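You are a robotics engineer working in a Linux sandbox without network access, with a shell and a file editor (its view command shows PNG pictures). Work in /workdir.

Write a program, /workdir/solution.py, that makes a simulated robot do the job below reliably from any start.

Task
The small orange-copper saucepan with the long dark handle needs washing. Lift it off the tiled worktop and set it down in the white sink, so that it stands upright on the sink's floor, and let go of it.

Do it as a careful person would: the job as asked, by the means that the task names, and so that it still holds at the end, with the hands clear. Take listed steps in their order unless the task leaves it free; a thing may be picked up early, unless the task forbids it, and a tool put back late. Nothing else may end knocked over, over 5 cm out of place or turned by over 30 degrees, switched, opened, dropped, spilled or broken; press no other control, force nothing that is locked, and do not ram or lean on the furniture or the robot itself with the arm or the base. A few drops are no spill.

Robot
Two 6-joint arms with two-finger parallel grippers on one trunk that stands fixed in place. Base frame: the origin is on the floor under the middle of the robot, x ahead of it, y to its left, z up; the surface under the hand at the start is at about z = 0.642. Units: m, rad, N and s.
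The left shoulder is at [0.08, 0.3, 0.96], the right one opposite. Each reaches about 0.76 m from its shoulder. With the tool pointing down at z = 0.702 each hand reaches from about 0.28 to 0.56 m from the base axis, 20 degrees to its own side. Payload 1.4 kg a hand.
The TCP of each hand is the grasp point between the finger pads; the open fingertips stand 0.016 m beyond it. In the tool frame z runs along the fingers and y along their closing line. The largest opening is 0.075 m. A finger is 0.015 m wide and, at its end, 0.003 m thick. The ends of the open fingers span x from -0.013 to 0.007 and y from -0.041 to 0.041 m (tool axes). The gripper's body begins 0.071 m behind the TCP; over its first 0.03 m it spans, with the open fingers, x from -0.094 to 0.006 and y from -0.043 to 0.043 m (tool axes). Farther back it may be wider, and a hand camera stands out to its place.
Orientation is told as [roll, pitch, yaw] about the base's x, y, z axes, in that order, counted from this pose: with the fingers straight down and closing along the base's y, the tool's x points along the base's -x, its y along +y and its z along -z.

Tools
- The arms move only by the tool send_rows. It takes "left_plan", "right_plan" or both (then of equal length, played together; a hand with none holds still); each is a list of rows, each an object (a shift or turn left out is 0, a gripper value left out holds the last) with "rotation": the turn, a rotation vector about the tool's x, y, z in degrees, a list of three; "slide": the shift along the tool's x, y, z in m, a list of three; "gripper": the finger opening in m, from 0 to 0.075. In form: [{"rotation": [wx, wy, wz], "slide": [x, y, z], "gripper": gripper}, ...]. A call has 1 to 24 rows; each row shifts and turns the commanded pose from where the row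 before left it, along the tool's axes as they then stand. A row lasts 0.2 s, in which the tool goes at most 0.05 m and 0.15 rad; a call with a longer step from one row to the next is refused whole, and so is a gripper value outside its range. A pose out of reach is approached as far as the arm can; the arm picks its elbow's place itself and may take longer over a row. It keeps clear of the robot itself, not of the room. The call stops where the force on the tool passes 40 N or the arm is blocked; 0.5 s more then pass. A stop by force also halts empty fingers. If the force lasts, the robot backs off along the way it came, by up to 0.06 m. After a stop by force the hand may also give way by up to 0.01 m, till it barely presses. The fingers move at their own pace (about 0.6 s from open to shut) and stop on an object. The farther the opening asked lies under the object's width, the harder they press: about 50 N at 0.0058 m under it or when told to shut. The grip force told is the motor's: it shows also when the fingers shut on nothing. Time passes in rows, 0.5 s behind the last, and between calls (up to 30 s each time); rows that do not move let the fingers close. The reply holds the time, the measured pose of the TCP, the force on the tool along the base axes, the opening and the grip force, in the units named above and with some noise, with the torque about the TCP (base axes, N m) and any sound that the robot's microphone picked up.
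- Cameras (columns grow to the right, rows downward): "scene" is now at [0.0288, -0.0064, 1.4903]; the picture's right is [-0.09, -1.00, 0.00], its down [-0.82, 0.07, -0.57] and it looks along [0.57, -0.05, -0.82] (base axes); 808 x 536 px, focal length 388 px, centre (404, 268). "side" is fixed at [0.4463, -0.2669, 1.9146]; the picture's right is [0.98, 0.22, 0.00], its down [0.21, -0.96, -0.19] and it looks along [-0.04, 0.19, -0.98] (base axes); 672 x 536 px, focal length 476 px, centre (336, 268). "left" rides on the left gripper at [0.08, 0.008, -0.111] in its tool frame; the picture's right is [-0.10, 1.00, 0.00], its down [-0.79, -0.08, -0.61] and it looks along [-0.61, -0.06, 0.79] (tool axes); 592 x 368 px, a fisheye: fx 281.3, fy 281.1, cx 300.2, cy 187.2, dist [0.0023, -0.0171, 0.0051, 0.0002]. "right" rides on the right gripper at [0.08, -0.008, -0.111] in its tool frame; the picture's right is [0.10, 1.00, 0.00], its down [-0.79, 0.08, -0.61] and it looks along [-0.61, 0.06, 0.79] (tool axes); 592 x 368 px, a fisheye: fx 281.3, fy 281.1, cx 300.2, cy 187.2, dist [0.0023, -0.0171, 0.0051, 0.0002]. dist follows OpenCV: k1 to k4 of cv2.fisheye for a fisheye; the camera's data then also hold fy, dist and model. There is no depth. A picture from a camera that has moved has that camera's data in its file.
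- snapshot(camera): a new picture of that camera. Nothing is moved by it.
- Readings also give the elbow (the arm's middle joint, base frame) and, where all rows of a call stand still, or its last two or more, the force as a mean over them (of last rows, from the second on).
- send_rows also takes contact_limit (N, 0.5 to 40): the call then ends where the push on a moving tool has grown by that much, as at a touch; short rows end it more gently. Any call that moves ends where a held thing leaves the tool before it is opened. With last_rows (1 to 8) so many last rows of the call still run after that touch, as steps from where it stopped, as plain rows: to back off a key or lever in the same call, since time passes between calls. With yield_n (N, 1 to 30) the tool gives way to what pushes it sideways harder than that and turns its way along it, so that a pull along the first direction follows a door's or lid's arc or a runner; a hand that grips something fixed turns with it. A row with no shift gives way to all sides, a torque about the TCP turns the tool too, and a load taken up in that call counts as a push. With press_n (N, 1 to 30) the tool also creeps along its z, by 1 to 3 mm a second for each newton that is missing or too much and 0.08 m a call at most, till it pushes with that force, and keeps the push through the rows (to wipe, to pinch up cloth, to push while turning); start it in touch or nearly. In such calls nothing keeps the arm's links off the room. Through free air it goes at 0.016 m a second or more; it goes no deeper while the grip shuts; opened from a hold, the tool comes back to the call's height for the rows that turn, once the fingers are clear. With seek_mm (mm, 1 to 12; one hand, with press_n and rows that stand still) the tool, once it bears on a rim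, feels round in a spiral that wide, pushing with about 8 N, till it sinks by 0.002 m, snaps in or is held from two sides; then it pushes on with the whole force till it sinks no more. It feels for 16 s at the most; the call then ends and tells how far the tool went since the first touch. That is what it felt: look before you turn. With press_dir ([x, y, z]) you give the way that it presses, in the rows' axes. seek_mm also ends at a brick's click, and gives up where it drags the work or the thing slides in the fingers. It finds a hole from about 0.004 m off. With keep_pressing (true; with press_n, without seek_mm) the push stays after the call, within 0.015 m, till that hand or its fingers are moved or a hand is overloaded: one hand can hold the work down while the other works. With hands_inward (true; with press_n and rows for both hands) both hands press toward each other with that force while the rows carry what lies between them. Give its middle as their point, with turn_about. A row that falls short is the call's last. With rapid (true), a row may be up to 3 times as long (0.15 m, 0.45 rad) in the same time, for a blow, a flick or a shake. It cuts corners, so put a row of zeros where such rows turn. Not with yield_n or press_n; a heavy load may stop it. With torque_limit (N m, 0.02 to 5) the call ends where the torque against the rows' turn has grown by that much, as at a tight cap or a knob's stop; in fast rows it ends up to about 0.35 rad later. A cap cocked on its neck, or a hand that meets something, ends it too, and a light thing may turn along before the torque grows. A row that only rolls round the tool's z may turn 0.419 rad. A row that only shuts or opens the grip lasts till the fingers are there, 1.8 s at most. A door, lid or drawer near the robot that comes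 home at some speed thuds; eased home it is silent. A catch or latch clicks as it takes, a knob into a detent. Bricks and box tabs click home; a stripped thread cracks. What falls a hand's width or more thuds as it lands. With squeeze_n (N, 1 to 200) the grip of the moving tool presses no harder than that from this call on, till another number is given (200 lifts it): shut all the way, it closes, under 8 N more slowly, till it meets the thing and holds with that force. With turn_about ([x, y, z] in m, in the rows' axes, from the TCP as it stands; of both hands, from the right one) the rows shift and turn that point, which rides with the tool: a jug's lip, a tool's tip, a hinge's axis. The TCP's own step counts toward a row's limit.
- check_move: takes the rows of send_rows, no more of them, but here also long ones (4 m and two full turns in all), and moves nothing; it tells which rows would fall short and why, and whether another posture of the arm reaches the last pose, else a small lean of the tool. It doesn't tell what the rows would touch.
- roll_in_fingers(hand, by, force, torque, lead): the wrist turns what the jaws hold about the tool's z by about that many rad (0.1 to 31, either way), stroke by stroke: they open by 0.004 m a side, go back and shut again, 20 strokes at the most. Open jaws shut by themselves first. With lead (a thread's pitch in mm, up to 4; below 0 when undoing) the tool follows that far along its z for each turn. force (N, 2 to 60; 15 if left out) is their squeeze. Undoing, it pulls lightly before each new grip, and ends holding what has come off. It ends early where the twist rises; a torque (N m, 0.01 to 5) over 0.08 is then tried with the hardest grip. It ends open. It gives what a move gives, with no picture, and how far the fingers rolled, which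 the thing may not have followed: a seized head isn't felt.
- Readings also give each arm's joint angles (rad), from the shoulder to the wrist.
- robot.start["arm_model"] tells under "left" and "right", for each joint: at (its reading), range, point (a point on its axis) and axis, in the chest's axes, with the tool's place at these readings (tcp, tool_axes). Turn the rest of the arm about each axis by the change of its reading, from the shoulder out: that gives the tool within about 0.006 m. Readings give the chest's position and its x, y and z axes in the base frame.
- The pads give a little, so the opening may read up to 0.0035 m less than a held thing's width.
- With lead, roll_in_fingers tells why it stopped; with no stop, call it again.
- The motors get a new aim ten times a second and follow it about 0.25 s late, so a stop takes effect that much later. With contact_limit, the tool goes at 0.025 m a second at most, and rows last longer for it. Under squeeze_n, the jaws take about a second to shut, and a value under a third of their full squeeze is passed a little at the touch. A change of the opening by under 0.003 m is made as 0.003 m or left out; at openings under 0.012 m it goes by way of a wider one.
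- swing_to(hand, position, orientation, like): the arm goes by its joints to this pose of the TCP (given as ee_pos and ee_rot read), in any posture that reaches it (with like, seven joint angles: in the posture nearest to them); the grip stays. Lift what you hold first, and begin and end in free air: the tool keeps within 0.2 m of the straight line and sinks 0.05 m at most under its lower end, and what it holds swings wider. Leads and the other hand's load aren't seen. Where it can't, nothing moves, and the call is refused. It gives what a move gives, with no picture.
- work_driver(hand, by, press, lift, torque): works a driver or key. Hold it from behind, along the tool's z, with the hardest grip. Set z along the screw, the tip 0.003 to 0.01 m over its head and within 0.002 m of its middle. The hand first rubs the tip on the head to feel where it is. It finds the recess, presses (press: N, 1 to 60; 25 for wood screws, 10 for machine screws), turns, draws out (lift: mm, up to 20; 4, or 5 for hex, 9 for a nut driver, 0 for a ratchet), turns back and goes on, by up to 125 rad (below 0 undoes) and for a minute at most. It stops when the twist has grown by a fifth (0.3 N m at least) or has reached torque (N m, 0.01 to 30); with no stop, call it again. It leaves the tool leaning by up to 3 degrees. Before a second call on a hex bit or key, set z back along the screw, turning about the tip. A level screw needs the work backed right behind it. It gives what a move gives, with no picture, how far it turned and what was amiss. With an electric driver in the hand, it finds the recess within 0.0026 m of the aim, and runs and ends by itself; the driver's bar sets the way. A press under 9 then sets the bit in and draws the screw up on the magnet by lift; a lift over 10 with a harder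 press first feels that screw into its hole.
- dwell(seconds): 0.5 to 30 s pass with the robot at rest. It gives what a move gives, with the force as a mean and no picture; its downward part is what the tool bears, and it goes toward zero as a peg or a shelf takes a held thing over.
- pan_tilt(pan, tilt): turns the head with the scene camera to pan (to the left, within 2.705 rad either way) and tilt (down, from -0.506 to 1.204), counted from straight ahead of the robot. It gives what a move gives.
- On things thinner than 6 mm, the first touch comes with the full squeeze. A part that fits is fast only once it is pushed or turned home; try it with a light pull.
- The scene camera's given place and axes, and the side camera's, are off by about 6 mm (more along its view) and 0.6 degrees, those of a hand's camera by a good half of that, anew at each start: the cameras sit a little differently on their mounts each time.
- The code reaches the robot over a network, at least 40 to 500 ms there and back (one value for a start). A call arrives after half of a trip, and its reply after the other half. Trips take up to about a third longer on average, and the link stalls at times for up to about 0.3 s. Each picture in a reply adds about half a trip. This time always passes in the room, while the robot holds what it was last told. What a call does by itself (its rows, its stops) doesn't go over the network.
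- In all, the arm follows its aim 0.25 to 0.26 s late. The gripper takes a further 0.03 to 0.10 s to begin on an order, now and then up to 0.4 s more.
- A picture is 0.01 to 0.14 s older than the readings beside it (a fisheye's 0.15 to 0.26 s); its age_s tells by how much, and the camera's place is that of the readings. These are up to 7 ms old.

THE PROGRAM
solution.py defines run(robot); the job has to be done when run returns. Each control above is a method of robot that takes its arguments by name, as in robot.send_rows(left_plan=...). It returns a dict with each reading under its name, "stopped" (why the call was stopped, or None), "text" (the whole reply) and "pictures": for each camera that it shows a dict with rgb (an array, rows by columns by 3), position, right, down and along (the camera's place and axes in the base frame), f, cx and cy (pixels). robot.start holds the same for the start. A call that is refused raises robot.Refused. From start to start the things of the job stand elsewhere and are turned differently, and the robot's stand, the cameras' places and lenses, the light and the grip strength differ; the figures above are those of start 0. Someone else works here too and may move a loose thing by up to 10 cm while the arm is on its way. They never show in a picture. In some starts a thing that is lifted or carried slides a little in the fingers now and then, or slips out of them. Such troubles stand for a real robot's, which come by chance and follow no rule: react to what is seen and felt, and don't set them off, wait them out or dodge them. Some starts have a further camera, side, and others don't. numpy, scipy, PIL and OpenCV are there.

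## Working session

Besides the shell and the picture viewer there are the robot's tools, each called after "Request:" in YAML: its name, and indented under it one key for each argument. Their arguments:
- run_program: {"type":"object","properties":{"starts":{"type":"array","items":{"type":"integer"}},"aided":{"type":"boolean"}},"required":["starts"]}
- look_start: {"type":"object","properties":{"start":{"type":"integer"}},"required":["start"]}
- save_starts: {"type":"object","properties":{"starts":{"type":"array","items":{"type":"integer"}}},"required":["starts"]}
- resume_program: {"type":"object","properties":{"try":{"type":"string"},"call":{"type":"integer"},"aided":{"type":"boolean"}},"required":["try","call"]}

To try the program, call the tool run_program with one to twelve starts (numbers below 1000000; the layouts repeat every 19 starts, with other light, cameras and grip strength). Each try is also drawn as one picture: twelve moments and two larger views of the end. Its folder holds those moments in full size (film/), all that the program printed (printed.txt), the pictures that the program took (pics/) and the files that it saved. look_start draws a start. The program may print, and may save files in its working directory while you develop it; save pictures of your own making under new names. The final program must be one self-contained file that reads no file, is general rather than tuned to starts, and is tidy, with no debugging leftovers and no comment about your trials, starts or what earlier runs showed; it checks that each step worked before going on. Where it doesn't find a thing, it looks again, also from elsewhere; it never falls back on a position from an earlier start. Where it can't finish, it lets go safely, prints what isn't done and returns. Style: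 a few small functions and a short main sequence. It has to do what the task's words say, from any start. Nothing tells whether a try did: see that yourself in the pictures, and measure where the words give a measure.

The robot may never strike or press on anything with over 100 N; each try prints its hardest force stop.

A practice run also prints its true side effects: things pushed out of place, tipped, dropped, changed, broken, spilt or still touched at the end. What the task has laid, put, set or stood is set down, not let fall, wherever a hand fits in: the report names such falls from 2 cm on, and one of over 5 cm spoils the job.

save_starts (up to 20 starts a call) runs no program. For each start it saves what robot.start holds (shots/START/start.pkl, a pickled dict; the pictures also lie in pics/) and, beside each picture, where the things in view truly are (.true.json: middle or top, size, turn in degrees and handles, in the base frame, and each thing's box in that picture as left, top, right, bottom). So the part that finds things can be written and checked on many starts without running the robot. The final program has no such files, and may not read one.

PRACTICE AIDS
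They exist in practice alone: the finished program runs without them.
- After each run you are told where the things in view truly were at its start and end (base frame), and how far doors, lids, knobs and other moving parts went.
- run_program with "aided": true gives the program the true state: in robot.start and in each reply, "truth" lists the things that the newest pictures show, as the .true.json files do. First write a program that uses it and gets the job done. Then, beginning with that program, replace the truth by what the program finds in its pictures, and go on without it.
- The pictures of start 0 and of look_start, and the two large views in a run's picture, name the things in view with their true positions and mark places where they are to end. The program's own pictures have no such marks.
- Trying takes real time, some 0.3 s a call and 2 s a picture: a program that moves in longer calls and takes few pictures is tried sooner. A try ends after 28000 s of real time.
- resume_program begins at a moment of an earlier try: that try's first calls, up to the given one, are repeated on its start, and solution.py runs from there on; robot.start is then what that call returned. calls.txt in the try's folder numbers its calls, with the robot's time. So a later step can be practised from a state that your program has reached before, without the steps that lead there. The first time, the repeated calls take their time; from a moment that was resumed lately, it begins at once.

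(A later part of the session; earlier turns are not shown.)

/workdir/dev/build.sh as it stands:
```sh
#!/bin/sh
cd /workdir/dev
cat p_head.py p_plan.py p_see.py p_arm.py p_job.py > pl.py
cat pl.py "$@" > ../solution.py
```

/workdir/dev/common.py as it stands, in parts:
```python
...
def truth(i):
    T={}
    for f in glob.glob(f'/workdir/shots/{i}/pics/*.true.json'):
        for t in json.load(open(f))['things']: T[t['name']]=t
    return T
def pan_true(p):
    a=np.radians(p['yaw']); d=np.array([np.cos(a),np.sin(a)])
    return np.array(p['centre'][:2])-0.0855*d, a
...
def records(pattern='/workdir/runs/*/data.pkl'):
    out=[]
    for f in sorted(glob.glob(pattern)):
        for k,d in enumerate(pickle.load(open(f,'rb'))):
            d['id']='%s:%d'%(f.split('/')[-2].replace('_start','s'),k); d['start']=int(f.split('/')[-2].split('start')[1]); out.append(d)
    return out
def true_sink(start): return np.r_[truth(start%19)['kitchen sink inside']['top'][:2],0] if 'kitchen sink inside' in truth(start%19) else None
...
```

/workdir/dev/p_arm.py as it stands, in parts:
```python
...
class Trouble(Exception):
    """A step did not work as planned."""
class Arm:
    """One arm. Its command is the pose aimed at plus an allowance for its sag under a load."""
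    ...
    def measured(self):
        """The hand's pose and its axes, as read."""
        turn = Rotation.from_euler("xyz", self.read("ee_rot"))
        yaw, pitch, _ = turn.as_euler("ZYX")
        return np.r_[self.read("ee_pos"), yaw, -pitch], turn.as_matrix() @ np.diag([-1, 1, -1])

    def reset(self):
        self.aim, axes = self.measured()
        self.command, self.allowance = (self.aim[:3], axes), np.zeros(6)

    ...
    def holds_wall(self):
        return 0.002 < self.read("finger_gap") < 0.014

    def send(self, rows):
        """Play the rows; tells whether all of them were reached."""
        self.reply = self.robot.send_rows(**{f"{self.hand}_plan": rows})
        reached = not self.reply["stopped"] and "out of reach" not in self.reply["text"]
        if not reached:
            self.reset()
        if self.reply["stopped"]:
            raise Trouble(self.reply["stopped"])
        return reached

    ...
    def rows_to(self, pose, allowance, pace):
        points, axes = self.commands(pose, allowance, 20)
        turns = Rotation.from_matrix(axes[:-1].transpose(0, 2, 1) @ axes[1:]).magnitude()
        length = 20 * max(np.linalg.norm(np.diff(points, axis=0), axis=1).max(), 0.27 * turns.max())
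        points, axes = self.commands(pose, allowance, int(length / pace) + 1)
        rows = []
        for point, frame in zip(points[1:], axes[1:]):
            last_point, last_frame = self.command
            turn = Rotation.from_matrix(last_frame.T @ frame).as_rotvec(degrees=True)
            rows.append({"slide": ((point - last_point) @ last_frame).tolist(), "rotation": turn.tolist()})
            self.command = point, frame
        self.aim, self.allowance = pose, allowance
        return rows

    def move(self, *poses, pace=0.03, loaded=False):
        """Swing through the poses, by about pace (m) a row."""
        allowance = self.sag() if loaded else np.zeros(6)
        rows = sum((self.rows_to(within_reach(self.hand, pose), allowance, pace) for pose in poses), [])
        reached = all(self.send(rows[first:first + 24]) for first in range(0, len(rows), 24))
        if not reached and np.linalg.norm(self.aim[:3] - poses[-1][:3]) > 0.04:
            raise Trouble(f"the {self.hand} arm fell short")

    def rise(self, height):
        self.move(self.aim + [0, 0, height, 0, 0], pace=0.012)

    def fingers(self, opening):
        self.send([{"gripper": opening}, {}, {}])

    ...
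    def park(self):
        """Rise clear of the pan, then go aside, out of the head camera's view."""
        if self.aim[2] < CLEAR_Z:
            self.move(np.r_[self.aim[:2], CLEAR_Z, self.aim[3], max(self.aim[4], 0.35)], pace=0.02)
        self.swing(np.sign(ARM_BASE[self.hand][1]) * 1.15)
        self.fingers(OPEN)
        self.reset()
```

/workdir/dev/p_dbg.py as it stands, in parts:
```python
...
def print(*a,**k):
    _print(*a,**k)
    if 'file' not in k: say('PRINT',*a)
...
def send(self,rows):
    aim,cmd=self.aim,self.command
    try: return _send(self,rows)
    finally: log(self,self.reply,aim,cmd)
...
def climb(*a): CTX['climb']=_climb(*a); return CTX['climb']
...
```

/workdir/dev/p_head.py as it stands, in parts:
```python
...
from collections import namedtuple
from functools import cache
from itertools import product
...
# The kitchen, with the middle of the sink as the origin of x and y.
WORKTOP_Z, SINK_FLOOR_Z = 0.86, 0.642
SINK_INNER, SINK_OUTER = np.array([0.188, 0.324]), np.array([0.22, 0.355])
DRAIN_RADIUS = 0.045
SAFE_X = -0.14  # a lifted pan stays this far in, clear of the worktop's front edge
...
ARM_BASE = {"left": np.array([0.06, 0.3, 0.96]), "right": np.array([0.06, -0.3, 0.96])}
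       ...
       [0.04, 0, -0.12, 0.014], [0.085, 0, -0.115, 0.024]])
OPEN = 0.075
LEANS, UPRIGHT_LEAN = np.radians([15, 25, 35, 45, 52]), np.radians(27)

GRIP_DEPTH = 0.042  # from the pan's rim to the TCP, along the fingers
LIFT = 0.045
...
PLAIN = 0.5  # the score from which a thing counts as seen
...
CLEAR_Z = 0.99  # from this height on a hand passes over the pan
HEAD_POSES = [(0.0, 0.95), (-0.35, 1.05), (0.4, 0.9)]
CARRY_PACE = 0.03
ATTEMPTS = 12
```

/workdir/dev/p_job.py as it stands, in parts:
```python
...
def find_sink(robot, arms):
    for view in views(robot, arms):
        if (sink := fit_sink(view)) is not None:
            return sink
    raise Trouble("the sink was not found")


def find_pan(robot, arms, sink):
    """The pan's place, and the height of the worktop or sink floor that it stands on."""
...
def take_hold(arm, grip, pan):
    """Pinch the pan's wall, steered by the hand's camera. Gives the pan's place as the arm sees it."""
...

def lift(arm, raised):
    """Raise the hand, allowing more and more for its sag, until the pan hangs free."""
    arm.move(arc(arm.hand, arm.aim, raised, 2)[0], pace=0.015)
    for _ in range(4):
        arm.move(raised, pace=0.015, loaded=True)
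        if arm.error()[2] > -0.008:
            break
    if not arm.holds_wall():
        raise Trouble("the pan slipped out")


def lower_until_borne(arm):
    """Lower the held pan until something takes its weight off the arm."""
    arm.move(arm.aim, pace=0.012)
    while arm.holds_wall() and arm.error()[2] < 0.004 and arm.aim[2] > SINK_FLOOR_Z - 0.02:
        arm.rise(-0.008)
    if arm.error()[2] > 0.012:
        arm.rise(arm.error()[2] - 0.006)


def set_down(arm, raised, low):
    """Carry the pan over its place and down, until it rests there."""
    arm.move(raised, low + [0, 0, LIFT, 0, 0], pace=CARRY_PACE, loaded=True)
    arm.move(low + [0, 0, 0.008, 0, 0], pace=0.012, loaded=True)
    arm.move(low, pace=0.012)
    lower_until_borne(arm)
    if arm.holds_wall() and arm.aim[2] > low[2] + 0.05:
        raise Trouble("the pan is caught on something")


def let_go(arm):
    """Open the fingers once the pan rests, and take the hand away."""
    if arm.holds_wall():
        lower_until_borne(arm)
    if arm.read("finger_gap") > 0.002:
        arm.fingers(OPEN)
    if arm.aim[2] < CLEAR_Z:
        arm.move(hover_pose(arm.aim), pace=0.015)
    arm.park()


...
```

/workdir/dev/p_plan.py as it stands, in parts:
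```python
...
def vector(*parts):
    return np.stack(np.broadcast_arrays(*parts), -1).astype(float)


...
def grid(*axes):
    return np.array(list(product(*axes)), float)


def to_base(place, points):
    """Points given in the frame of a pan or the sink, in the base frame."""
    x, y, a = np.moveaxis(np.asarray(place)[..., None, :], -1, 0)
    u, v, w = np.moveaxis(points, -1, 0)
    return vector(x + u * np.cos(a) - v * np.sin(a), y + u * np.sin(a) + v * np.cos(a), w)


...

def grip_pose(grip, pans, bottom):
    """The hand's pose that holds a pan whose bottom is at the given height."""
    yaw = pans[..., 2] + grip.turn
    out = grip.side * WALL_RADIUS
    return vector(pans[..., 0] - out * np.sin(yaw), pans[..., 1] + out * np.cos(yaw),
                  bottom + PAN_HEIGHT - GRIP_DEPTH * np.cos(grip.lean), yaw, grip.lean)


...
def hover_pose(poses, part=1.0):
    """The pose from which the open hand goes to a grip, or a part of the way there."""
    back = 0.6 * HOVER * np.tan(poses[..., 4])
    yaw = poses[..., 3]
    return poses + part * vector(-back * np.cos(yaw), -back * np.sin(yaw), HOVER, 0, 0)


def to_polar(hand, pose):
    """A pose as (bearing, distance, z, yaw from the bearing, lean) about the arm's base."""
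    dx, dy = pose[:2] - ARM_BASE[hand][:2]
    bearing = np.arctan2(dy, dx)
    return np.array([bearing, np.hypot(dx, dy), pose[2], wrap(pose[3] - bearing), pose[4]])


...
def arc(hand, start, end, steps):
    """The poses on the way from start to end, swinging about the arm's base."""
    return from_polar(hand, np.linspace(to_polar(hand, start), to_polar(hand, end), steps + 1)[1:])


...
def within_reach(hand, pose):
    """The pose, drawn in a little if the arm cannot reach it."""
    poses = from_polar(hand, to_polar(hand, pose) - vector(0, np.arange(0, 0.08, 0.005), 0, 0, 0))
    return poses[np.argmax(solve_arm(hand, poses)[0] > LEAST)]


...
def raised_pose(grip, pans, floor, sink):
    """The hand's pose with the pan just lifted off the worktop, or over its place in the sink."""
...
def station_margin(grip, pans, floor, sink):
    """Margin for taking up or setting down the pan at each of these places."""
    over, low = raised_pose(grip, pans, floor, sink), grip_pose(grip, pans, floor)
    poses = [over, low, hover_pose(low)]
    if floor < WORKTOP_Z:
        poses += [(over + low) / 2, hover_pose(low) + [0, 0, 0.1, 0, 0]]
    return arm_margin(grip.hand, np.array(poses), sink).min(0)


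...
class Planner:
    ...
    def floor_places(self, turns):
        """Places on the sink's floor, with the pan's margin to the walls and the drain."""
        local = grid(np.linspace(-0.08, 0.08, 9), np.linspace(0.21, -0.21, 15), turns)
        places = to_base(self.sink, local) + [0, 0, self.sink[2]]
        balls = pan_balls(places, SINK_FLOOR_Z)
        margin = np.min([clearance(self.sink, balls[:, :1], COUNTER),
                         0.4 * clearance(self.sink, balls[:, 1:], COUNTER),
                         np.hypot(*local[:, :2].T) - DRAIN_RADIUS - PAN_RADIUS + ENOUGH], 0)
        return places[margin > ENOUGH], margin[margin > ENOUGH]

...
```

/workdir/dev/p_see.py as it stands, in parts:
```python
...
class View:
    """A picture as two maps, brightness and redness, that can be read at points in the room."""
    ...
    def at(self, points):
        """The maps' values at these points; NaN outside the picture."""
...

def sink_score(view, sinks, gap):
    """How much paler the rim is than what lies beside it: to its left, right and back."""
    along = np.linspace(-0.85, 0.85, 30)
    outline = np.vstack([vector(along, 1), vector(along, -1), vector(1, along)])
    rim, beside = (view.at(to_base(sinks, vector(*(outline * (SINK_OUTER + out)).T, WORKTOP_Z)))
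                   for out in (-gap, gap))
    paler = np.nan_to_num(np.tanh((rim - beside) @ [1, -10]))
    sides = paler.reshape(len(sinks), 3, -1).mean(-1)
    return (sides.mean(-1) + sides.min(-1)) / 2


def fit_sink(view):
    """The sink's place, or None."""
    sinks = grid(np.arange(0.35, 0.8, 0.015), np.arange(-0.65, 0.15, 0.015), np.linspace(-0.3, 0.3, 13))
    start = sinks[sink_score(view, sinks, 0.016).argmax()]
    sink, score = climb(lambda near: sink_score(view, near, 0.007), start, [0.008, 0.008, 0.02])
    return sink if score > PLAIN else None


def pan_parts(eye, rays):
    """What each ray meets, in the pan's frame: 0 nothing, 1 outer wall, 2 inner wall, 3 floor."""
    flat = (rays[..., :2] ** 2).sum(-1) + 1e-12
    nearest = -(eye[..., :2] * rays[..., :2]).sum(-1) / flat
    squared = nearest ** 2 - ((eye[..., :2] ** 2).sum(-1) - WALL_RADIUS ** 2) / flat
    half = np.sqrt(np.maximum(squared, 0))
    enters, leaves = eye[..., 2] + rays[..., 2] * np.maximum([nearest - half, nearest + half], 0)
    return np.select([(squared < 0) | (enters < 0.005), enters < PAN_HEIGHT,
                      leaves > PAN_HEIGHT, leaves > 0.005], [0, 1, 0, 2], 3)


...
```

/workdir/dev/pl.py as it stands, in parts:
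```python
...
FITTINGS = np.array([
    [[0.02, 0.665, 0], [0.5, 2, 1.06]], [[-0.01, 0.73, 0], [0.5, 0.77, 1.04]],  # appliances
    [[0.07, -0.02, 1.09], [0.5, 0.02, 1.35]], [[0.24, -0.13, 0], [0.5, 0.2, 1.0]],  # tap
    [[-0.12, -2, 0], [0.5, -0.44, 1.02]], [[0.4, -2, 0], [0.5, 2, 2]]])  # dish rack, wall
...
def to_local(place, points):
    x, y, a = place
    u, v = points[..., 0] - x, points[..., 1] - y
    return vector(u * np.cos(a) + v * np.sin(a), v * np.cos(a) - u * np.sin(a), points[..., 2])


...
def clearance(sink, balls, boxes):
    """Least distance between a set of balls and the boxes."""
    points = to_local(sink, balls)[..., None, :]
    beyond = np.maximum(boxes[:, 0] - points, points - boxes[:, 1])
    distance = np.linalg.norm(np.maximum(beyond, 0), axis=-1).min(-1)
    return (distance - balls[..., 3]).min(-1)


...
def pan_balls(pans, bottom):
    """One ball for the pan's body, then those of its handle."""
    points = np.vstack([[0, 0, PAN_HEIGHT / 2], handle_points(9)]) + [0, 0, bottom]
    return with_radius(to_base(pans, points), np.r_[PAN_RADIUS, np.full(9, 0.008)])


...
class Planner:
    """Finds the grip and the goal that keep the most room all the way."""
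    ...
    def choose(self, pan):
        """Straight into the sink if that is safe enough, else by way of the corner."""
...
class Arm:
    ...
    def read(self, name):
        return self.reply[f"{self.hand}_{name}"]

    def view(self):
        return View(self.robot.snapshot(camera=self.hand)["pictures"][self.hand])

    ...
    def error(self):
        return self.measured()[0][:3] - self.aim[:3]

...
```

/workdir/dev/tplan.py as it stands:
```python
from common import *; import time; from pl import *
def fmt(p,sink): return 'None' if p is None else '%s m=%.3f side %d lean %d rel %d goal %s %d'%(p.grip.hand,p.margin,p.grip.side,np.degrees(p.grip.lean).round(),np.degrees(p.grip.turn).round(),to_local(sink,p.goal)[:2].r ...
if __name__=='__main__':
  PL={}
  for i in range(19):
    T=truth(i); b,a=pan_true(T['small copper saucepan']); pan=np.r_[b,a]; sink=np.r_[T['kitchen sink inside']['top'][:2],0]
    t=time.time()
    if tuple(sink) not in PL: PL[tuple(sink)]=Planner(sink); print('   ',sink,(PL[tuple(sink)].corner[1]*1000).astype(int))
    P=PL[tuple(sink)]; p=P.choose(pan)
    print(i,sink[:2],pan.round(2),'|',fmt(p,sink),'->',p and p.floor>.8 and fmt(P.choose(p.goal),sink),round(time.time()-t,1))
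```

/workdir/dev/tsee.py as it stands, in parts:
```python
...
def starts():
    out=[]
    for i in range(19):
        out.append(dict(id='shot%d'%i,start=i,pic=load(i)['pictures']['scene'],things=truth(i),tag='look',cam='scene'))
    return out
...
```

```bash
cd /workdir/dev; python3 - <<'E'
s=open('p_see.py').read()
old=s[s.index("def sink_score"):s.index("def pan_parts")]
new='''def sink_score(view, sinks, gap):
    """How much paler the sink is than what lies to its left and right, behind and under it.

    A fourth number lifts each sink, which takes up a part of the camera's error.
    """
    along, shades = np.linspace(-0.85, 0.85, 30), []
    for out in (-gap, gap):
        x, y = SINK_OUTER + out
        outline = np.vstack([
            vector(along * x, y, WORKTOP_Z), vector(along * x, -y, WORKTOP_Z),
            vector(x, along * y, WORKTOP_Z), vector(-SINK_OUTER[0], along * y, APRON_Z - 2 * out)])
        shades.append(view.at(to_base(sinks[:, :3], outline) + vector(0, 0, sinks[:, 3:])))
    paler = np.nan_to_num(np.tanh((shades[0] - shades[1]) @ [1, -10]))
    sides = paler.reshape(len(sinks), 4, -1).mean(-1)
    return (sides.mean(-1) + sides.min(-1)) / 2


def fit_sink(view):
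    """The sink's place, or None."""
    sinks = grid(np.arange(0.35, 0.8, 0.015), np.arange(-0.65, 0.15, 0.015),
                 np.linspace(-0.3, 0.3, 13), [0])
    sink = sinks[sink_score(view, sinks, 0.016).argmax()]
    for gap in (0.012, 0.006):
        sink, score = climb(lambda near: sink_score(view, near, gap), sink, [0.01, 0.01, 0.02, 0.01])
    return sink[:3] if score > PLAIN else None


'''
open('p_see.py','w').write(s.replace(old,new))
s=open('p_head.py').read()
s=s.replace("WORKTOP_Z, SINK_FLOOR_Z = 0.86, 0.642","WORKTOP_Z, SINK_FLOOR_Z, APRON_Z = 0.86, 0.642, 0.62")
s=s.replace("DRAIN_RADIUS = 0.045","DRAIN, DRAIN_RADIUS = np.array([0.025, 0]), 0.045")
open('p_head.py','w').write(s)
s=open('p_plan.py').read()
s=s.replace("np.hypot(*local[:, :2].T) - DRAIN_RADIUS","np.hypot(*(local[:, :2] - DRAIN).T) - DRAIN_RADIUS")
open('p_plan.py','w').write(s)
E
./build.sh p_dbg.py
cat > tsink.py <<'E'
from tsee import *; import pl
last={}
c0=pl.climb
def c1(*a): last['r']=c0(*a); return last['r']
pl.climb=c1
D=[d for d in records() if d['cam']=='scene']+[d for d in starts() if d['cam']=='scene']
row={}
for d in D:
    v=View(d['pic']); S=true_sink(d['start']); s0=fit_sink(v); s,sc=last['r']
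    row.setdefault(d['id'].split(':')[0],[]).append('%s%.2f'%(((s-np.r_[S,0])*[1000,1000,57,1000]).round().astype(int).tolist(),sc))
for k,v in row.items(): print(k,' '.join(v[:4]))
E
python3 tsink.py
```

```text
007s22 [10, -2, 0, -12]0.85 [12, -5, -1, -15]0.85 [12, -5, -1, -15]0.85 [12, -5, -1, -15]0.86
007s24 [-5, 5, 0, 5]0.86 [-3, 5, 0, 5]0.85 [-3, 5, 0, 5]0.87 [-3, 5, 0, 5]0.86
007s26 [0, -2, 0, 0]0.86 [2, -2, 0, 0]0.87
007s28 [5, 5, 0, 0]0.84 [5, 5, 0, 0]0.85
007s29 [-8, 0, 0, -2]0.86 [-10, 3, 0, 0]0.87 [-10, 3, 0, 0]0.87
007s30 [-15, 3, 1, 2]0.87 [-18, 3, 1, 2]0.87 [-15, 3, 0, 2]0.86
007s31 [-8, 8, 1, -2]0.84 [-8, 8, 1, -2]0.84 [-5, 8, 1, -2]0.85 [-8, 8, 1, -2]0.85
009s38 [7, -2, -1, 5]0.86 [7, -2, -1, 5]0.87 [7, -2, -1, 5]0.87 [7, -2, -1, 5]0.87
009s39 [5, -5, 0, 5]0.86 [5, -5, 0, 5]0.86 [2, -2, 0, 8]0.86 [5, -5, 0, 5]0.86
009s41 [2, 3, 0, 0]0.84 [0, 3, 0, 2]0.84 [0, 3, 0, 2]0.85 [0, 3, 0, 2]0.84
009s42 [0, -5, -1, -15]0.84 [-3, -5, 0, -15]0.85 [0, -5, 0, -15]0.86 [0, -5, 0, -15]0.85
010s22 [12, -5, 0, -15]0.84 [12, -5, 0, -15]0.84 [12, -5, 0, -15]0.85 [12, -5, 0, -15]0.84
010s3 [5, -2, 0, 2]0.85 [5, -2, 0, 5]0.86 [5, -2, 0, 5]0.86 [5, -2, 0, 2]0.71
010s43 [5, 5, 0, 10]0.85 [2, 5, 0, 10]0.85 [2, 5, 0, 10]0.86 [2, 5, 0, 10]0.86
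010s45 [5, -5, 0, -5]0.80 [5, -5, 0, -5]0.80 [5, -5, 0, -5]0.80
010s54 [7, 5, 0, 0]0.84 [2, 8, 0, 2]0.85 [2, 8, 0, 2]0.85 [2, 8, 1, 2]0.85
shot0 [10, -2, 0, -7]0.37
shot1 [5, 315, -1, 12]0.34
shot2 [-8, 238, 1, 28]0.36
shot3 [12, 298, 1, -8]0.28
shot4 [-3, 10, 2, 10]0.48
shot5 [45, 250, -9, -12]0.23
shot6 [25, 298, -1, 10]0.32
shot7 [7, 133, -3, 2]0.30
shot8 [-5, 0, 0, -2]0.51
shot9 [-8, 3, -1, -2]0.42
shot10 [-8, 245, 1, 15]0.35
shot11 [12, 208, 0, -23]0.29
shot12 [-15, 285, 3, 12]0.35
shot13 [-8, -7, 1, 2]0.37
shot14 [25, 183, 18, -12]0.26
shot15 [5, 303, -1, 12]0.36
shot16 [7, -2, 1, 3]0.53
shot17 [-8, 135, 0, 2]0.31
shot18 [27, 298, -8, -3]0.24
```

```bash
cd /workdir/dev; cat > tperturb.py <<'E'
from tplan import *; import sys
rng=np.random.default_rng(int(sys.argv[1])); PL={}; out=[]
for i in range(int(sys.argv[1])%2,19,2):
    T=truth(i); b,a=pan_true(T['small copper saucepan']); sink=np.r_[T['kitchen sink inside']['top'][:2],0]
    P=PL.setdefault(tuple(sink),None) or Planner(sink); PL[tuple(sink)]=P
    res=[]
    for k in range(8):
        t=k*np.pi/4+rng.uniform(-.3,.3); pan=np.r_[b+.1*np.array([np.cos(t),np.sin(t)]),a+rng.normal(0,.1)]
        L=to_local(sink,pan)
        if L[0]<-.2 or L[1]<.37 or clearance(sink,pan_balls(pan,WORKTOP_Z),FITTINGS)<-.01: continue
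        chain=[]; p0=pan
        for n in range(5):
            p=P.choose(pan)
            if p is None: chain.append('NONE'); break
            chain.append('%s%d'%(p.grip.hand[0],p.margin*1000))
            if p.floor<.8: break
            pan=p.goal+rng.normal(0,[.012,.012,.1])
        s='>'.join(chain)
        if 'NONE' in s or len(chain)>2 or min(int(c[1:]) for c in chain)<15: s+='@%s,%d'%(L[:2].round(2),np.degrees(p0[2]))
        res.append(s)
    print(i,sink[:2],' '.join(res),flush=True)
E
(OMP_NUM_THREADS=1 python3 tperturb.py 0 > /tmp/a.txt & OMP_NUM_THREADS=1 python3 tperturb.py 1 > /tmp/b.txt; wait); cat /tmp/a.txt /tmp/b.txt
```

```text
0 [ 0.518 -0.25 ] l32>r42 l30>r42 l32>r42 l32>r42 l32>r42 l32>r42 l32>r42
2 [ 0.568 -0.25 ] l11>r45@[0.16 0.56],-115 l29>r45 l29>r45 l29>r45 l29>r45
4 [ 0.568 -0.4  ] l32>r42 l31>r42 l32>r42 r45 r42 r42 r42 r45
6 [ 0.518 -0.3  ] l32>r42 l32>r42 l33>r38 l33>r38 r45 r45 l33>r38
8 [ 0.568 -0.2  ] l19>l29>r45@[0.06 0.55],152 l20>l29>r45@[0.03 0.59],164 l28>l29>r45@[-0.13  0.58],159 l29>r45 l29>r45 l24>r45 l19>l29>r45@[0.04 0.47],157
10 [ 0.518 -0.25 ] l32>r42 l32>r42 l32>r42 l32>r42 l32>r42 l32>r42 l32>r42
12 [ 0.568 -0.3  ] l24>r45 l23>r45 l29>r41 l29>r45 l29>r41 l29>r41 l29>r41 l29>r41
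14 [ 0.568 -0.25 ] l21>l24>r36@[0.05 0.6 ],143 l17>r30 l29>r45 l29>r45 l24>r45 l18>l29>r45@[0.03 0.52],147
16 [ 0.518 -0.2  ] l10>r42@[0.18 0.55],-119 l36 l39 l29>r45 l29>r45
18 [ 0.518 -0.3  ] l29>r45 l23>r45 l33>r42 l33>r38 l33>r38 l32>r38 l30>r42
1 [ 0.568 -0.3  ] l23>r45 l23>r45 l28>r45 l28>r45 l29>r45 l29>r41 l29>r45 l29>r45
3 [ 0.518 -0.3  ] l33>r38 l33>r38 l33>r38 r45 l33>r38
5 [ 0.568 -0.25 ] l24>r36 l24>r36 l24>r36
7 [ 0.518 -0.35 ] l35>r38 l35>r38 l35>r38 r38 r38 r38 l35>r38
9 [ 0.518 -0.25 ] l30>r42 l32>r42 l32>r42 l32>r42
11 [ 0.568 -0.4  ] l23>r45 l23>r45 l23>r42 l32>r42 l32>r42 l32>r42 l32>r42 l28>r40
13 [ 0.568 -0.3  ] l24>r45 l23>r45 l29>r41 l29>r41 l29>r41 l29>r41 l28>r41
15 [ 0.568 -0.3  ] l23>r45 l28>r45 l29>r45 l29>r41 l29>r41 l23>r45
17 [ 0.518 -0.3  ] l19>l33>r38@[0.15 0.57],174 l29>r45 l29>r45 l30>r42 l23>r45 l22>l33>r38@[0.14 0.49],175
```

```bash
cd /workdir/dev; python3 - <<'E'
s=open('p_arm.py').read()
s=s.replace('return 0.002 < self.read("finger_gap") < 0.014','return EMPTY < self.read("finger_gap") < THICKEST')
s=s.replace('''        self.reply = self.robot.send_rows(**{f"{self.hand}_plan": rows})
        reached''','''        try:
            self.reply = self.robot.send_rows(**{f"{self.hand}_plan": rows})
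        except self.robot.Refused as refusal:
            self.reset()
            raise Trouble(refusal) from None
        reached''')
s=s.replace("0.27 * turns.max()","0.29 * turns.max()")
old=s[s.index("    def move("):s.index("    def rise(")]
new='''    def move(self, *poses, pace=0.03, loaded=False):
        """Swing through the poses, by about pace (m) a row. A load's sag grows with the distance."""
        sag, rows = loaded * self.sag() / to_polar(self.hand, self.aim)[1], []
        for pose in (within_reach(self.hand, pose) for pose in poses):
            rows += self.rows_to(pose, sag * to_polar(self.hand, pose)[1], pace)
        reached = all(self.send(rows[first:first + 24]) for first in range(0, len(rows), 24))
        if not reached and np.linalg.norm(self.aim[:3] - poses[-1][:3]) > 0.04:
            raise Trouble(f"the {self.hand} arm fell short")

'''
s=s.replace(old,new)
s=s.replace("self.move(self.aim + [0, 0, height, 0, 0], pace=0.012)","self.move(above(self.aim, height), pace=0.012)")
open('p_arm.py','w').write(s)

s=open('p_plan.py').read()
s=s.replace('''def grip_pose(''','''def above(poses, height):
    return poses + [0, 0, height, 0, 0]


def grip_pose(''',1)
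s=s.replace("hover_pose(low) + [0, 0, 0.1, 0, 0]","above(hover_pose(low), 0.1)")
open('p_plan.py','w').write(s)

s=open('p_head.py').read()
s=s.replace("OPEN = 0.075\n","OPEN = 0.075\nEMPTY, THICKEST = 0.001, 0.014  # between these openings the fingers hold the pan's wall\nSLID = 0.0015  # the fingers close by this much as the curved wall slides to their tips\n")
s=s.replace("CARRY_PACE = 0.03","CARRY_PACE = 0.04")
s=s.replace("from functools import cache","from contextlib import suppress\nfrom functools import cache")
open('p_head.py','w').write(s)

s=open('p_job.py').read()
old=s[s.index("def lift("):]
new='''def lift(arm, raised):
    """Raise the hand, allowing more and more for its sag, until the pan hangs free."""
    first_gap = arm.read("finger_gap")
    arm.move(arc(arm.hand, arm.aim, raised, 2)[0], pace=0.015)
    for _ in range(4):
        arm.move(raised, pace=0.015, loaded=True)
        if not arm.holds_wall() or arm.read("finger_gap") < first_gap - SLID:
            raise Trouble("the pan slid in the fingers")
        if arm.error()[2] > -0.008:
            return


def lower_until_borne(arm):
    """Lower the held pan until something takes its weight off the arm."""
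    arm.move(arm.aim, pace=0.012)
    while arm.holds_wall() and arm.error()[2] < 0.004 and arm.aim[2] > SINK_FLOOR_Z - 0.02:
        arm.rise(-0.008)
    if arm.error()[2] > 0.012:
        arm.rise(arm.error()[2] - 0.006)


def set_down(arm, raised, low):
    """Carry the pan over its place and down, slowing toward the end, until it rests there."""
    arm.move(raised, above(low, LIFT), above(low, 0.025), above(low, 0.01), pace=CARRY_PACE, loaded=True)
    arm.move(low, pace=0.012)
    lower_until_borne(arm)
    if not arm.holds_wall():
        raise Trouble("the pan left the fingers")
    if arm.aim[2] > low[2] + 0.05:
        raise Trouble("the pan is caught on something")


def let_go(arm):
    """Open the fingers once the pan rests, and take the hand away."""
    if arm.holds_wall():
        with suppress(Trouble):
            lower_until_borne(arm)
    if arm.read("finger_gap") > EMPTY:
        arm.fingers(OPEN)
    if arm.aim[2] < CLEAR_Z:
        arm.move(hover_pose(arm.aim), pace=0.015)
    arm.park()


def transfer(arm, plan, pan, sink):
    """Take the pan from the worktop to the plan's goal; if the way is barred, put it back."""
    grip, pan = plan.grip, take_hold(arm, plan.grip, pan)
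    taken = arm.measured()[0]
    offset = taken[2] - grip_pose(grip, pan, WORKTOP_Z)[2]
    raised = above(raised_pose(grip, pan, WORKTOP_Z, sink), offset)
    lift(arm, raised)
    try:
        set_down(arm, above(raised_pose(grip, plan.goal, plan.floor, sink), offset),
                 above(grip_pose(grip, plan.goal, plan.floor), offset))
    except Trouble:
        if arm.holds_wall():
            arm.move(above(arm.aim, raised[2] - arm.aim[2]), loaded=True)
            lift(arm, arm.aim)
            set_down(arm, raised, taken)
        raise


def put_pan_in_sink(robot, arms):
    for arm in arms.values():
        arm.park()
    sink = find_sink(robot, arms)
    planner = Planner(sink)
    for attempts_left in reversed(range(ATTEMPTS + 1)):
        pan, floor = find_pan(robot, arms, sink)
        if floor == SINK_FLOOR_Z:
            return
        plan = planner.choose(pan)
        if plan is None or not attempts_left:
            raise Trouble("no safe way to carry it was found")
        arm = arms[plan.grip.hand]
        try:
            transfer(arm, plan, pan, sink)
        except Trouble as trouble:
            print(f"Starting afresh: {trouble}.")
            del planner.grips[plan.grip]
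        let_go(arm)


def run(robot):
    arms = {hand: Arm(robot, hand) for hand in ARM_BASE}
    try:
        put_pan_in_sink(robot, arms)
        print("The saucepan stands upright in the sink.")
    except (Trouble, robot.Refused) as trouble:
        print(f"Not done: the saucepan does not stand in the sink ({trouble}).")
'''
open('p_job.py','w').write(s.replace(old,new))
E
./build.sh p_dbg.py; python3 -c "import pl"; grep -h "gap 0.000\|gap 0.0 \|gap -0" ../runs/00[5-7]*/log.txt | head -8 | cut -c1-250
```

```text
  t24.7 l aim [ 0.353  0.369  0.952 -0.175  0.436] err [ 9 -2 13] [ 1 -3 -1] sag [ 2 -7  1] [ 0 -1  0] Fz -1.0 gap 0.0 33.7 stopped in row 5 (left hand): the held thing left the tool; the commanded pose is now the measured one 
  t53.6 l aim [ 0.46   0.227  0.94  -0.175  0.436] err [-16  49  20] [ 2 -5 -1] sag [ 28 -66  -1] [1 0 0] Fz 0.2 gap 0.0 40.7 stopped in row 10 (left hand): the held thing left the tool; the commanded pose is now the measured one 
  t187.1 l aim [ 0.46   0.227  0.945 -0.175  0.908] err [ 25 -10  46] [  2 -10   0] sag [ 3 -5 11] [ 0 -2  0] Fz -2.6 gap 0.0 40.1 stopped in row 5 (left hand): the held thing left the tool; the commanded pose is now the measured one 
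  t55.7 l [0.375 0.173 0.947 0.873 0.436] e [25 58 23] [ 6 -6 11] sag [ -2 -54   3] [ -3  -1 -12] Fz -0.3 gap 0.0 40.4 PAN [0.431 0.183] -35 tilt 1 foot 0.860 dh -0.000 stopped in row 10 (left hand): the held thing left the tool; the comma 
  t85.9 r [0.509 0.063 0.955 0.297 0.785] e [15 -7 38] [ 4 -6 -2] sag [ 3  5 24] [ 0 -3  0] Fz -0.8 gap 0.0 36.9 PAN [ 0.499 -0.123] -42 tilt 90 foot 0.582 dh -0.062 stopped in row 11 (right hand): the held thing left the tool; the comm ['heard: thud
```

Request:
run_program:
  starts: [71,40,46,47,48,49,50,51]
  aided: true

```text
start 71: the program ran to its end; ended at 193 s after 91 calls; force stops 0; side effects: none; picture: runs/011_start71/film.png
truly, at the start (base frame, m): small copper saucepan middle [0.448, 0.374, 0.915], turned 150.0 degrees; kitchen sink inside top [0.568, -0.25, 0.642], turned -90.0 degrees; toaster browning dial middle [0.592, 0.47, 0.898], turned to 100.0 degrees (shut 0.0, open 250.0); odds and ends drawer middle [0.523, 0.439, 0.68], slid to 0.0 (shut 0.0, open 0.328); kettle switch middle [0.623, 0.813, 0.898], turned to 0.0 degrees (shut 0.0, open 14.0); toaster lever middle [0.701, 0.5, 0.986], slid to -0.0 (shut 0.0, open 0.076)
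truly, at the end (base frame, m): small copper saucepan middle [0.595, -0.148, 0.697], turned -95.0 degrees; kitchen sink inside top [0.568, -0.25, 0.642], turned -90.0 degrees
truly, parts that move: toaster browning dial turns from 0 (shut) to 250 (open) degrees: 100 at the start, 100 to 100 on the way, 100 at the end; odds and ends drawer slides from 0 (shut) to 328 (open) mm: 0 at the start, 0 to 0 on the way, 0 at the end; kettle switch turns from 0 (shut) to 14 (open) degrees: 0 at the start, 0 to 0 on the way, 0 at the end; toaster lever slides from 0 (shut) to 76 (open) mm: -0 at the start, -0 to -0 on the way, -0 at the end; second tap spout turns from 0 (shut) to 60 (open) degrees: 0 at the start, 0 to 0 on the way, 0 at the end; toaster cancel button slides from 0 (shut) to 2 (open) mm: -0 at the start, -0 to -0 on the way, -0 at the end; second hot tap turns from 0 (shut) to 85 (open) degrees: 0 at the start, 0 to 0 on the way, 0 at the end; sink cupboard left door turns from 0 (shut) to 100 (open) degrees: 0 at the start, 0 to 0 on the way, 0 at the end
Starting afresh: the pan is not where it was.
The saucepan stands upright in the sink.

start 40: the program ran to its end; ended at 111 s after 59 calls; force stops 0; side effects: none; picture: runs/011_start40/film.png
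truly, at the start (base frame, m): small copper saucepan middle [0.591, 0.215, 0.915], turned -120.0 degrees; kitchen sink inside top [0.568, -0.25, 0.642], turned -90.0 degrees; toaster browning dial middle [0.592, 0.47, 0.898], turned to 100.0 degrees (shut 0.0, open 250.0); odds and ends drawer middle [0.523, 0.439, 0.68], slid to 0.0 (shut 0.0, open 0.328); toaster cancel button middle [0.595, 0.53, 0.898], slid to -0.0 (shut 0.0, open 0.002); toaster lever middle [0.701, 0.5, 0.986], slid to -0.0 (shut 0.0, open 0.076); toaster middle [0.732, 0.5, 0.955], turned -90.0 degrees
truly, at the end (base frame, m): small copper saucepan middle [0.604, -0.168, 0.697], turned -86.0 degrees; kitchen sink inside top [0.568, -0.25, 0.642], turned -90.0 degrees
truly, parts that move: toaster browning dial turns from 0 (shut) to 250 (open) degrees: 100 at the start, 100 to 100 on the way, 100 at the end; odds and ends drawer slides from 0 (shut) to 328 (open) mm: 0 at the start, 0 to 0 on the way, 0 at the end; toaster cancel button slides from 0 (shut) to 2 (open) mm: -0 at the start, -0 to -0 on the way, -0 at the end; toaster lever slides from 0 (shut) to 76 (open) mm: -0 at the start, -0 to -0 on the way, -0 at the end; second tap spout turns from 0 (shut) to 60 (open) degrees: 0 at the start, 0 to 0 on the way, 0 at the end; second cold tap turns from 0 (shut) to 85 (open) degrees: 0 at the start, 0 to 0 on the way, 0 at the end; sink cupboard left door turns from 0 (shut) to 100 (open) degrees: 0 at the start, 0 to 0 on the way, 0 at the end; second hot tap turns from 0 (shut) to 85 (open) degrees: 0 at the start, 0 to 0 on the way, 0 at the end
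The saucepan stands upright in the sink.

start 46: the program ran to its end; ended at 487 s after 297 calls; force stops 0; side effects: none; picture: runs/011_start46/film.png
truly, at the start (base frame, m): small copper saucepan middle [0.446, 0.359, 0.915], turned 157.0 degrees; kitchen sink inside top [0.568, -0.2, 0.642], turned -90.0 degrees; toaster cancel button middle [0.595, 0.58, 0.898], slid to -0.0 (shut 0.0, open 0.002); toaster browning dial middle [0.592, 0.52, 0.898], turned to 100.0 degrees (shut 0.0, open 250.0); odds and ends drawer middle [0.523, 0.489, 0.68], slid to 0.0 (shut 0.0, open 0.328); toaster lever middle [0.701, 0.55, 0.986], slid to -0.0 (shut 0.0, open 0.076)
truly, at the end (base frame, m): small copper saucepan middle [0.487, 0.149, 0.915], turned -59.0 degrees; kitchen sink inside top [0.568, -0.2, 0.642], turned -90.0 degrees; toaster browning dial middle [0.592, 0.52, 0.898], turned to 100.0 degrees (shut 0.0, open 250.0); toaster cancel button middle [0.595, 0.58, 0.898], slid to -0.0 (shut 0.0, open 0.002)
truly, parts that move: toaster cancel button slides from 0 (shut) to 2 (open) mm: -0 at the start, -0 to -0 on the way, -0 at the end; toaster browning dial turns from 0 (shut) to 250 (open) degrees: 100 at the start, 100 to 100 on the way, 100 at the end; odds and ends drawer slides from 0 (shut) to 328 (open) mm: 0 at the start, 0 to 0 on the way, 0 at the end; toaster lever slides from 0 (shut) to 76 (open) mm: -0 at the start, -0 to -0 on the way, -0 at the end; second tap spout turns from 0 (shut) to 60 (open) degrees: 0 at the start, 0 to 0 on the way, 0 at the end; second cold tap turns from 0 (shut) to 85 (open) degrees: 0 at the start, 0 to 0 on the way, 0 at the end
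Not done: the saucepan does not stand in the sink (no safe way to carry it was found).

start 47: the program ran to its end; ended at 152 s after 79 calls; force stops 0; side effects: none; picture: runs/011_start47/film.png
truly, at the start (base frame, m): small copper saucepan middle [0.398, 0.359, 0.915], turned -115.0 degrees; kitchen sink inside top [0.518, -0.25, 0.642], turned -90.0 degrees; toaster cancel button middle [0.545, 0.53, 0.898], slid to -0.0 (shut 0.0, open 0.002); toaster browning dial middle [0.542, 0.47, 0.898], turned to 100.0 degrees (shut 0.0, open 250.0); odds and ends drawer middle [0.473, 0.439, 0.68], slid to 0.0 (shut 0.0, open 0.328); kettle switch middle [0.573, 0.813, 0.898], turned to 0.0 degrees (shut 0.0, open 14.0); second cold tap middle [0.795, -0.34, 0.976], turned to 0.0 degrees (shut 0.0, open 85.0); second tap spout middle [0.717, -0.25, 1.142], turned to 0.0 degrees (shut 0.0, open 60.0); toaster lever middle [0.651, 0.5, 0.986], slid to -0.0 (shut 0.0, open 0.076); tea towel drawer middle [0.473, 0.886, 0.68], slid to -0.0 (shut 0.0, open 0.328); second hot tap middle [0.795, -0.16, 0.976], turned to 0.0 degrees (shut 0.0, open 85.0); toaster middle [0.682, 0.5, 0.955], turned -90.0 degrees
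truly, at the end (base frame, m): small copper saucepan middle [0.563, -0.191, 0.697], turned -96.0 degrees; kitchen sink inside top [0.518, -0.25, 0.642], turned -90.0 degrees; toaster cancel button middle [0.545, 0.53, 0.898], slid to -0.0 (shut 0.0, open 0.002); toaster browning dial middle [0.542, 0.47, 0.898], turned to 100.0 degrees (shut 0.0, open 250.0)
truly, parts that move: toaster cancel button slides from 0 (shut) to 2 (open) mm: -0 at the start, -0 to -0 on the way, -0 at the end; toaster browning dial turns from 0 (shut) to 250 (open) degrees: 100 at the start, 100 to 100 on the way, 100 at the end; odds and ends drawer slides from 0 (shut) to 328 (open) mm: 0 at the start, 0 to 0 on the way, 0 at the end; kettle switch turns from 0 (shut) to 14 (open) degrees: 0 at the start, 0 to 0 on the way, 0 at the end; second cold tap turns from 0 (shut) to 85 (open) degrees: 0 at the start, 0 to 0 on the way, 0 at the end; second tap spout turns from 0 (shut) to 60 (open) degrees: 0 at the start, 0 to 0 on the way, 0 at the end; toaster lever slides from 0 (shut) to 76 (open) mm: -0 at the start, -0 to -0 on the way, -0 at the end; tea towel drawer slides from 0 (shut) to 328 (open) mm: -0 at the start, -0 to -0 on the way, -0 at the end
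Starting afresh: the pan slid in the fingers.
The saucepan stands upright in the sink.

start 48: the program ran to its end; ended at 128 s after 60 calls; force stops 0; side effects: none; picture: runs/011_start48/film.png
truly, at the start (base frame, m): small copper saucepan middle [0.488, 0.219, 0.915], turned -87.0 degrees; kitchen sink inside top [0.518, -0.25, 0.642], turned -90.0 degrees; toaster browning dial middle [0.542, 0.47, 0.898], turned to 100.0 degrees (shut 0.0, open 250.0); odds and ends drawer middle [0.473, 0.439, 0.68], slid to 0.0 (shut 0.0, open 0.328); toaster cancel button middle [0.545, 0.53, 0.898], slid to -0.0 (shut 0.0, open 0.002); second cold tap middle [0.795, -0.34, 0.976], turned to 0.0 degrees (shut 0.0, open 85.0); toaster lever middle [0.651, 0.5, 0.986], slid to -0.0 (shut 0.0, open 0.076); second tap spout middle [0.717, -0.25, 1.142], turned to 0.0 degrees (shut 0.0, open 60.0); toaster middle [0.682, 0.5, 0.955], turned -90.0 degrees; second hot tap middle [0.795, -0.16, 0.976], turned to 0.0 degrees (shut 0.0, open 85.0); plug middle [0.792, -0.092, 0.885], turned -90.0 degrees
truly, at the end (base frame, m): small copper saucepan middle [0.576, -0.186, 0.697], turned -90.0 degrees; kitchen sink inside top [0.518, -0.25, 0.642], turned -90.0 degrees; toaster cancel button middle [0.545, 0.53, 0.898], slid to -0.0 (shut 0.0, open 0.002); toaster browning dial middle [0.542, 0.47, 0.898], turned to 100.0 degrees (shut 0.0, open 250.0)
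truly, parts that move: toaster browning dial turns from 0 (shut) to 250 (open) degrees: 100 at the start, 100 to 100 on the way, 100 at the end; odds and ends drawer slides from 0 (shut) to 328 (open) mm: 0 at the start, 0 to 0 on the way, 0 at the end; toaster cancel button slides from 0 (shut) to 2 (open) mm: -0 at the start, -0 to -0 on the way, -0 at the end; second cold tap turns from 0 (shut) to 85 (open) degrees: 0 at the start, 0 to 0 on the way, 0 at the end; toaster lever slides from 0 (shut) to 76 (open) mm: -0 at the start, -0 to -0 on the way, -0 at the end; second tap spout turns from 0 (shut) to 60 (open) degrees: 0 at the start, 0 to 0 on the way, 0 at the end; second hot tap turns from 0 (shut) to 85 (open) degrees: 0 at the start, 0 to 0 on the way, 0 at the end; kettle switch turns from 0 (shut) to 14 (open) degrees: 0 at the start, 0 to 0 on the way, 0 at the end
The saucepan stands upright in the sink.

start 49: the program ran to its end; ended at 135 s after 67 calls; force stops 0; side effects: none; picture: runs/011_start49/film.png
truly, at the start (base frame, m): small copper saucepan middle [0.447, 0.133, 0.915], turned -177.0 degrees; kitchen sink inside top [0.568, -0.4, 0.642], turned -90.0 degrees; toaster browning dial middle [0.592, 0.32, 0.898], turned to 100.0 degrees (shut 0.0, open 250.0); toaster cancel button middle [0.595, 0.38, 0.898], slid to -0.0 (shut 0.0, open 0.002); odds and ends drawer middle [0.523, 0.289, 0.68], slid to 0.0 (shut 0.0, open 0.328); toaster lever middle [0.701, 0.35, 0.986], slid to -0.0 (shut 0.0, open 0.076); toaster middle [0.732, 0.35, 0.955], turned -90.0 degrees; kettle switch middle [0.623, 0.663, 0.898], turned to 0.0 degrees (shut 0.0, open 14.0)
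truly, at the end (base frame, m): small copper saucepan middle [0.609, -0.335, 0.697], turned -91.0 degrees; kitchen sink inside top [0.568, -0.4, 0.642], turned -90.0 degrees
truly, parts that move: toaster browning dial turns from 0 (shut) to 250 (open) degrees: 100 at the start, 100 to 100 on the way, 100 at the end; toaster cancel button slides from 0 (shut) to 2 (open) mm: -0 at the start, -0 to -0 on the way, -0 at the end; odds and ends drawer slides from 0 (shut) to 328 (open) mm: 0 at the start, 0 to 0 on the way, 0 at the end; toaster lever slides from 0 (shut) to 76 (open) mm: -0 at the start, -0 to -0 on the way, -0 at the end; kettle switch turns from 0 (shut) to 14 (open) degrees: 0 at the start, 0 to 0 on the way, 0 at the end; second tap spout turns from 0 (shut) to 60 (open) degrees: 0 at the start, 0 to 0 on the way, 0 at the end; second hot tap turns from 0 (shut) to 85 (open) degrees: 0 at the start, 0 to 0 on the way, 0 at the end; sink cupboard left door turns from 0 (shut) to 100 (open) degrees: 0 at the start, 0 to 0 on the way, 0 at the end
Starting afresh: the pan is not where it was.
The saucepan stands upright in the sink.

start 50: the program ran to its end; ended at 141 s after 58 calls; force stops 0; side effects: none; picture: runs/011_start50/film.png
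truly, at the start (base frame, m): small copper saucepan middle [0.445, 0.165, 0.915], turned -149.0 degrees; kitchen sink inside top [0.568, -0.3, 0.642], turned -90.0 degrees; toaster browning dial middle [0.592, 0.42, 0.898], turned to 100.0 degrees (shut 0.0, open 250.0); odds and ends drawer middle [0.523, 0.389, 0.68], slid to 0.0 (shut 0.0, open 0.328); toaster cancel button middle [0.595, 0.48, 0.898], slid to -0.0 (shut 0.0, open 0.002); toaster lever middle [0.701, 0.45, 0.986], slid to -0.0 (shut 0.0, open 0.076); second tap spout middle [0.767, -0.3, 1.142], turned to 0.0 degrees (shut 0.0, open 60.0)
truly, at the end (base frame, m): small copper saucepan middle [0.615, -0.203, 0.697], turned -80.0 degrees; kitchen sink inside top [0.568, -0.3, 0.642], turned -90.0 degrees
truly, parts that move: toaster browning dial turns from 0 (shut) to 250 (open) degrees: 100 at the start, 100 to 100 on the way, 100 at the end; odds and ends drawer slides from 0 (shut) to 328 (open) mm: 0 at the start, 0 to 0 on the way, 0 at the end; toaster cancel button slides from 0 (shut) to 2 (open) mm: -0 at the start, -0 to -0 on the way, -0 at the end; toaster lever slides from 0 (shut) to 76 (open) mm: -0 at the start, -0 to -0 on the way, -0 at the end; second tap spout turns from 0 (shut) to 60 (open) degrees: 0 at the start, 0 to 0 on the way, 0 at the end; sink cupboard left door turns from 0 (shut) to 100 (open) degrees: 0 at the start, 0 to 0 on the way, 0 at the end; second hot tap turns from 0 (shut) to 85 (open) degrees: 0 at the start, 0 to 0 on the way, 0 at the end; second cold tap turns from 0 (shut) to 85 (open) degrees: 0 at the start, 0 to 0 on the way, 0 at the end
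Starting afresh: the pan is not where it was.
Starting afresh: stopped in row 8 (left hand): the held thing left the tool; the commanded pose is now the measured one.
The saucepan stands upright in the sink.

start 51: the program ran to its end; ended at 132 s after 64 calls; force stops 0; side effects: none; picture: runs/011_start51/film.png
truly, at the start (base frame, m): small copper saucepan middle [0.505, 0.167, 0.915], turned -121.0 degrees; kitchen sink inside top [0.568, -0.3, 0.642], turned -90.0 degrees; toaster browning dial middle [0.592, 0.42, 0.898], turned to 100.0 degrees (shut 0.0, open 250.0); odds and ends drawer middle [0.523, 0.389, 0.68], slid to 0.0 (shut 0.0, open 0.328); toaster cancel button middle [0.595, 0.48, 0.898], slid to -0.0 (shut 0.0, open 0.002); toaster lever middle [0.701, 0.45, 0.986], slid to -0.0 (shut 0.0, open 0.076)
truly, at the end (base frame, m): small copper saucepan middle [0.604, -0.241, 0.697], turned -91.0 degrees; kitchen sink inside top [0.568, -0.3, 0.642], turned -90.0 degrees
truly, parts that move: toaster browning dial turns from 0 (shut) to 250 (open) degrees: 100 at the start, 100 to 100 on the way, 100 at the end; odds and ends drawer slides from 0 (shut) to 328 (open) mm: 0 at the start, 0 to 0 on the way, 0 at the end; toaster cancel button slides from 0 (shut) to 2 (open) mm: -0 at the start, -0 to -0 on the way, -0 at the end; toaster lever slides from 0 (shut) to 76 (open) mm: -0 at the start, -0 to -0 on the way, -0 at the end; second tap spout turns from 0 (shut) to 60 (open) degrees: 0 at the start, 0 to 0 on the way, 0 at the end; second hot tap turns from 0 (shut) to 85 (open) degrees: 0 at the start, 0 to 0 on the way, 0 at the end; sink cupboard left door turns from 0 (shut) to 100 (open)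 degrees: 0 at the start, 0 to 0 on the way, 0 at the end; second cold tap turns from 0 (shut) to 85 (open) degrees: 0 at the start, 0 to 0 on the way, 0 at the end
Starting afresh: the pan is not where it was.
The saucepan stands upright in the sink.
```

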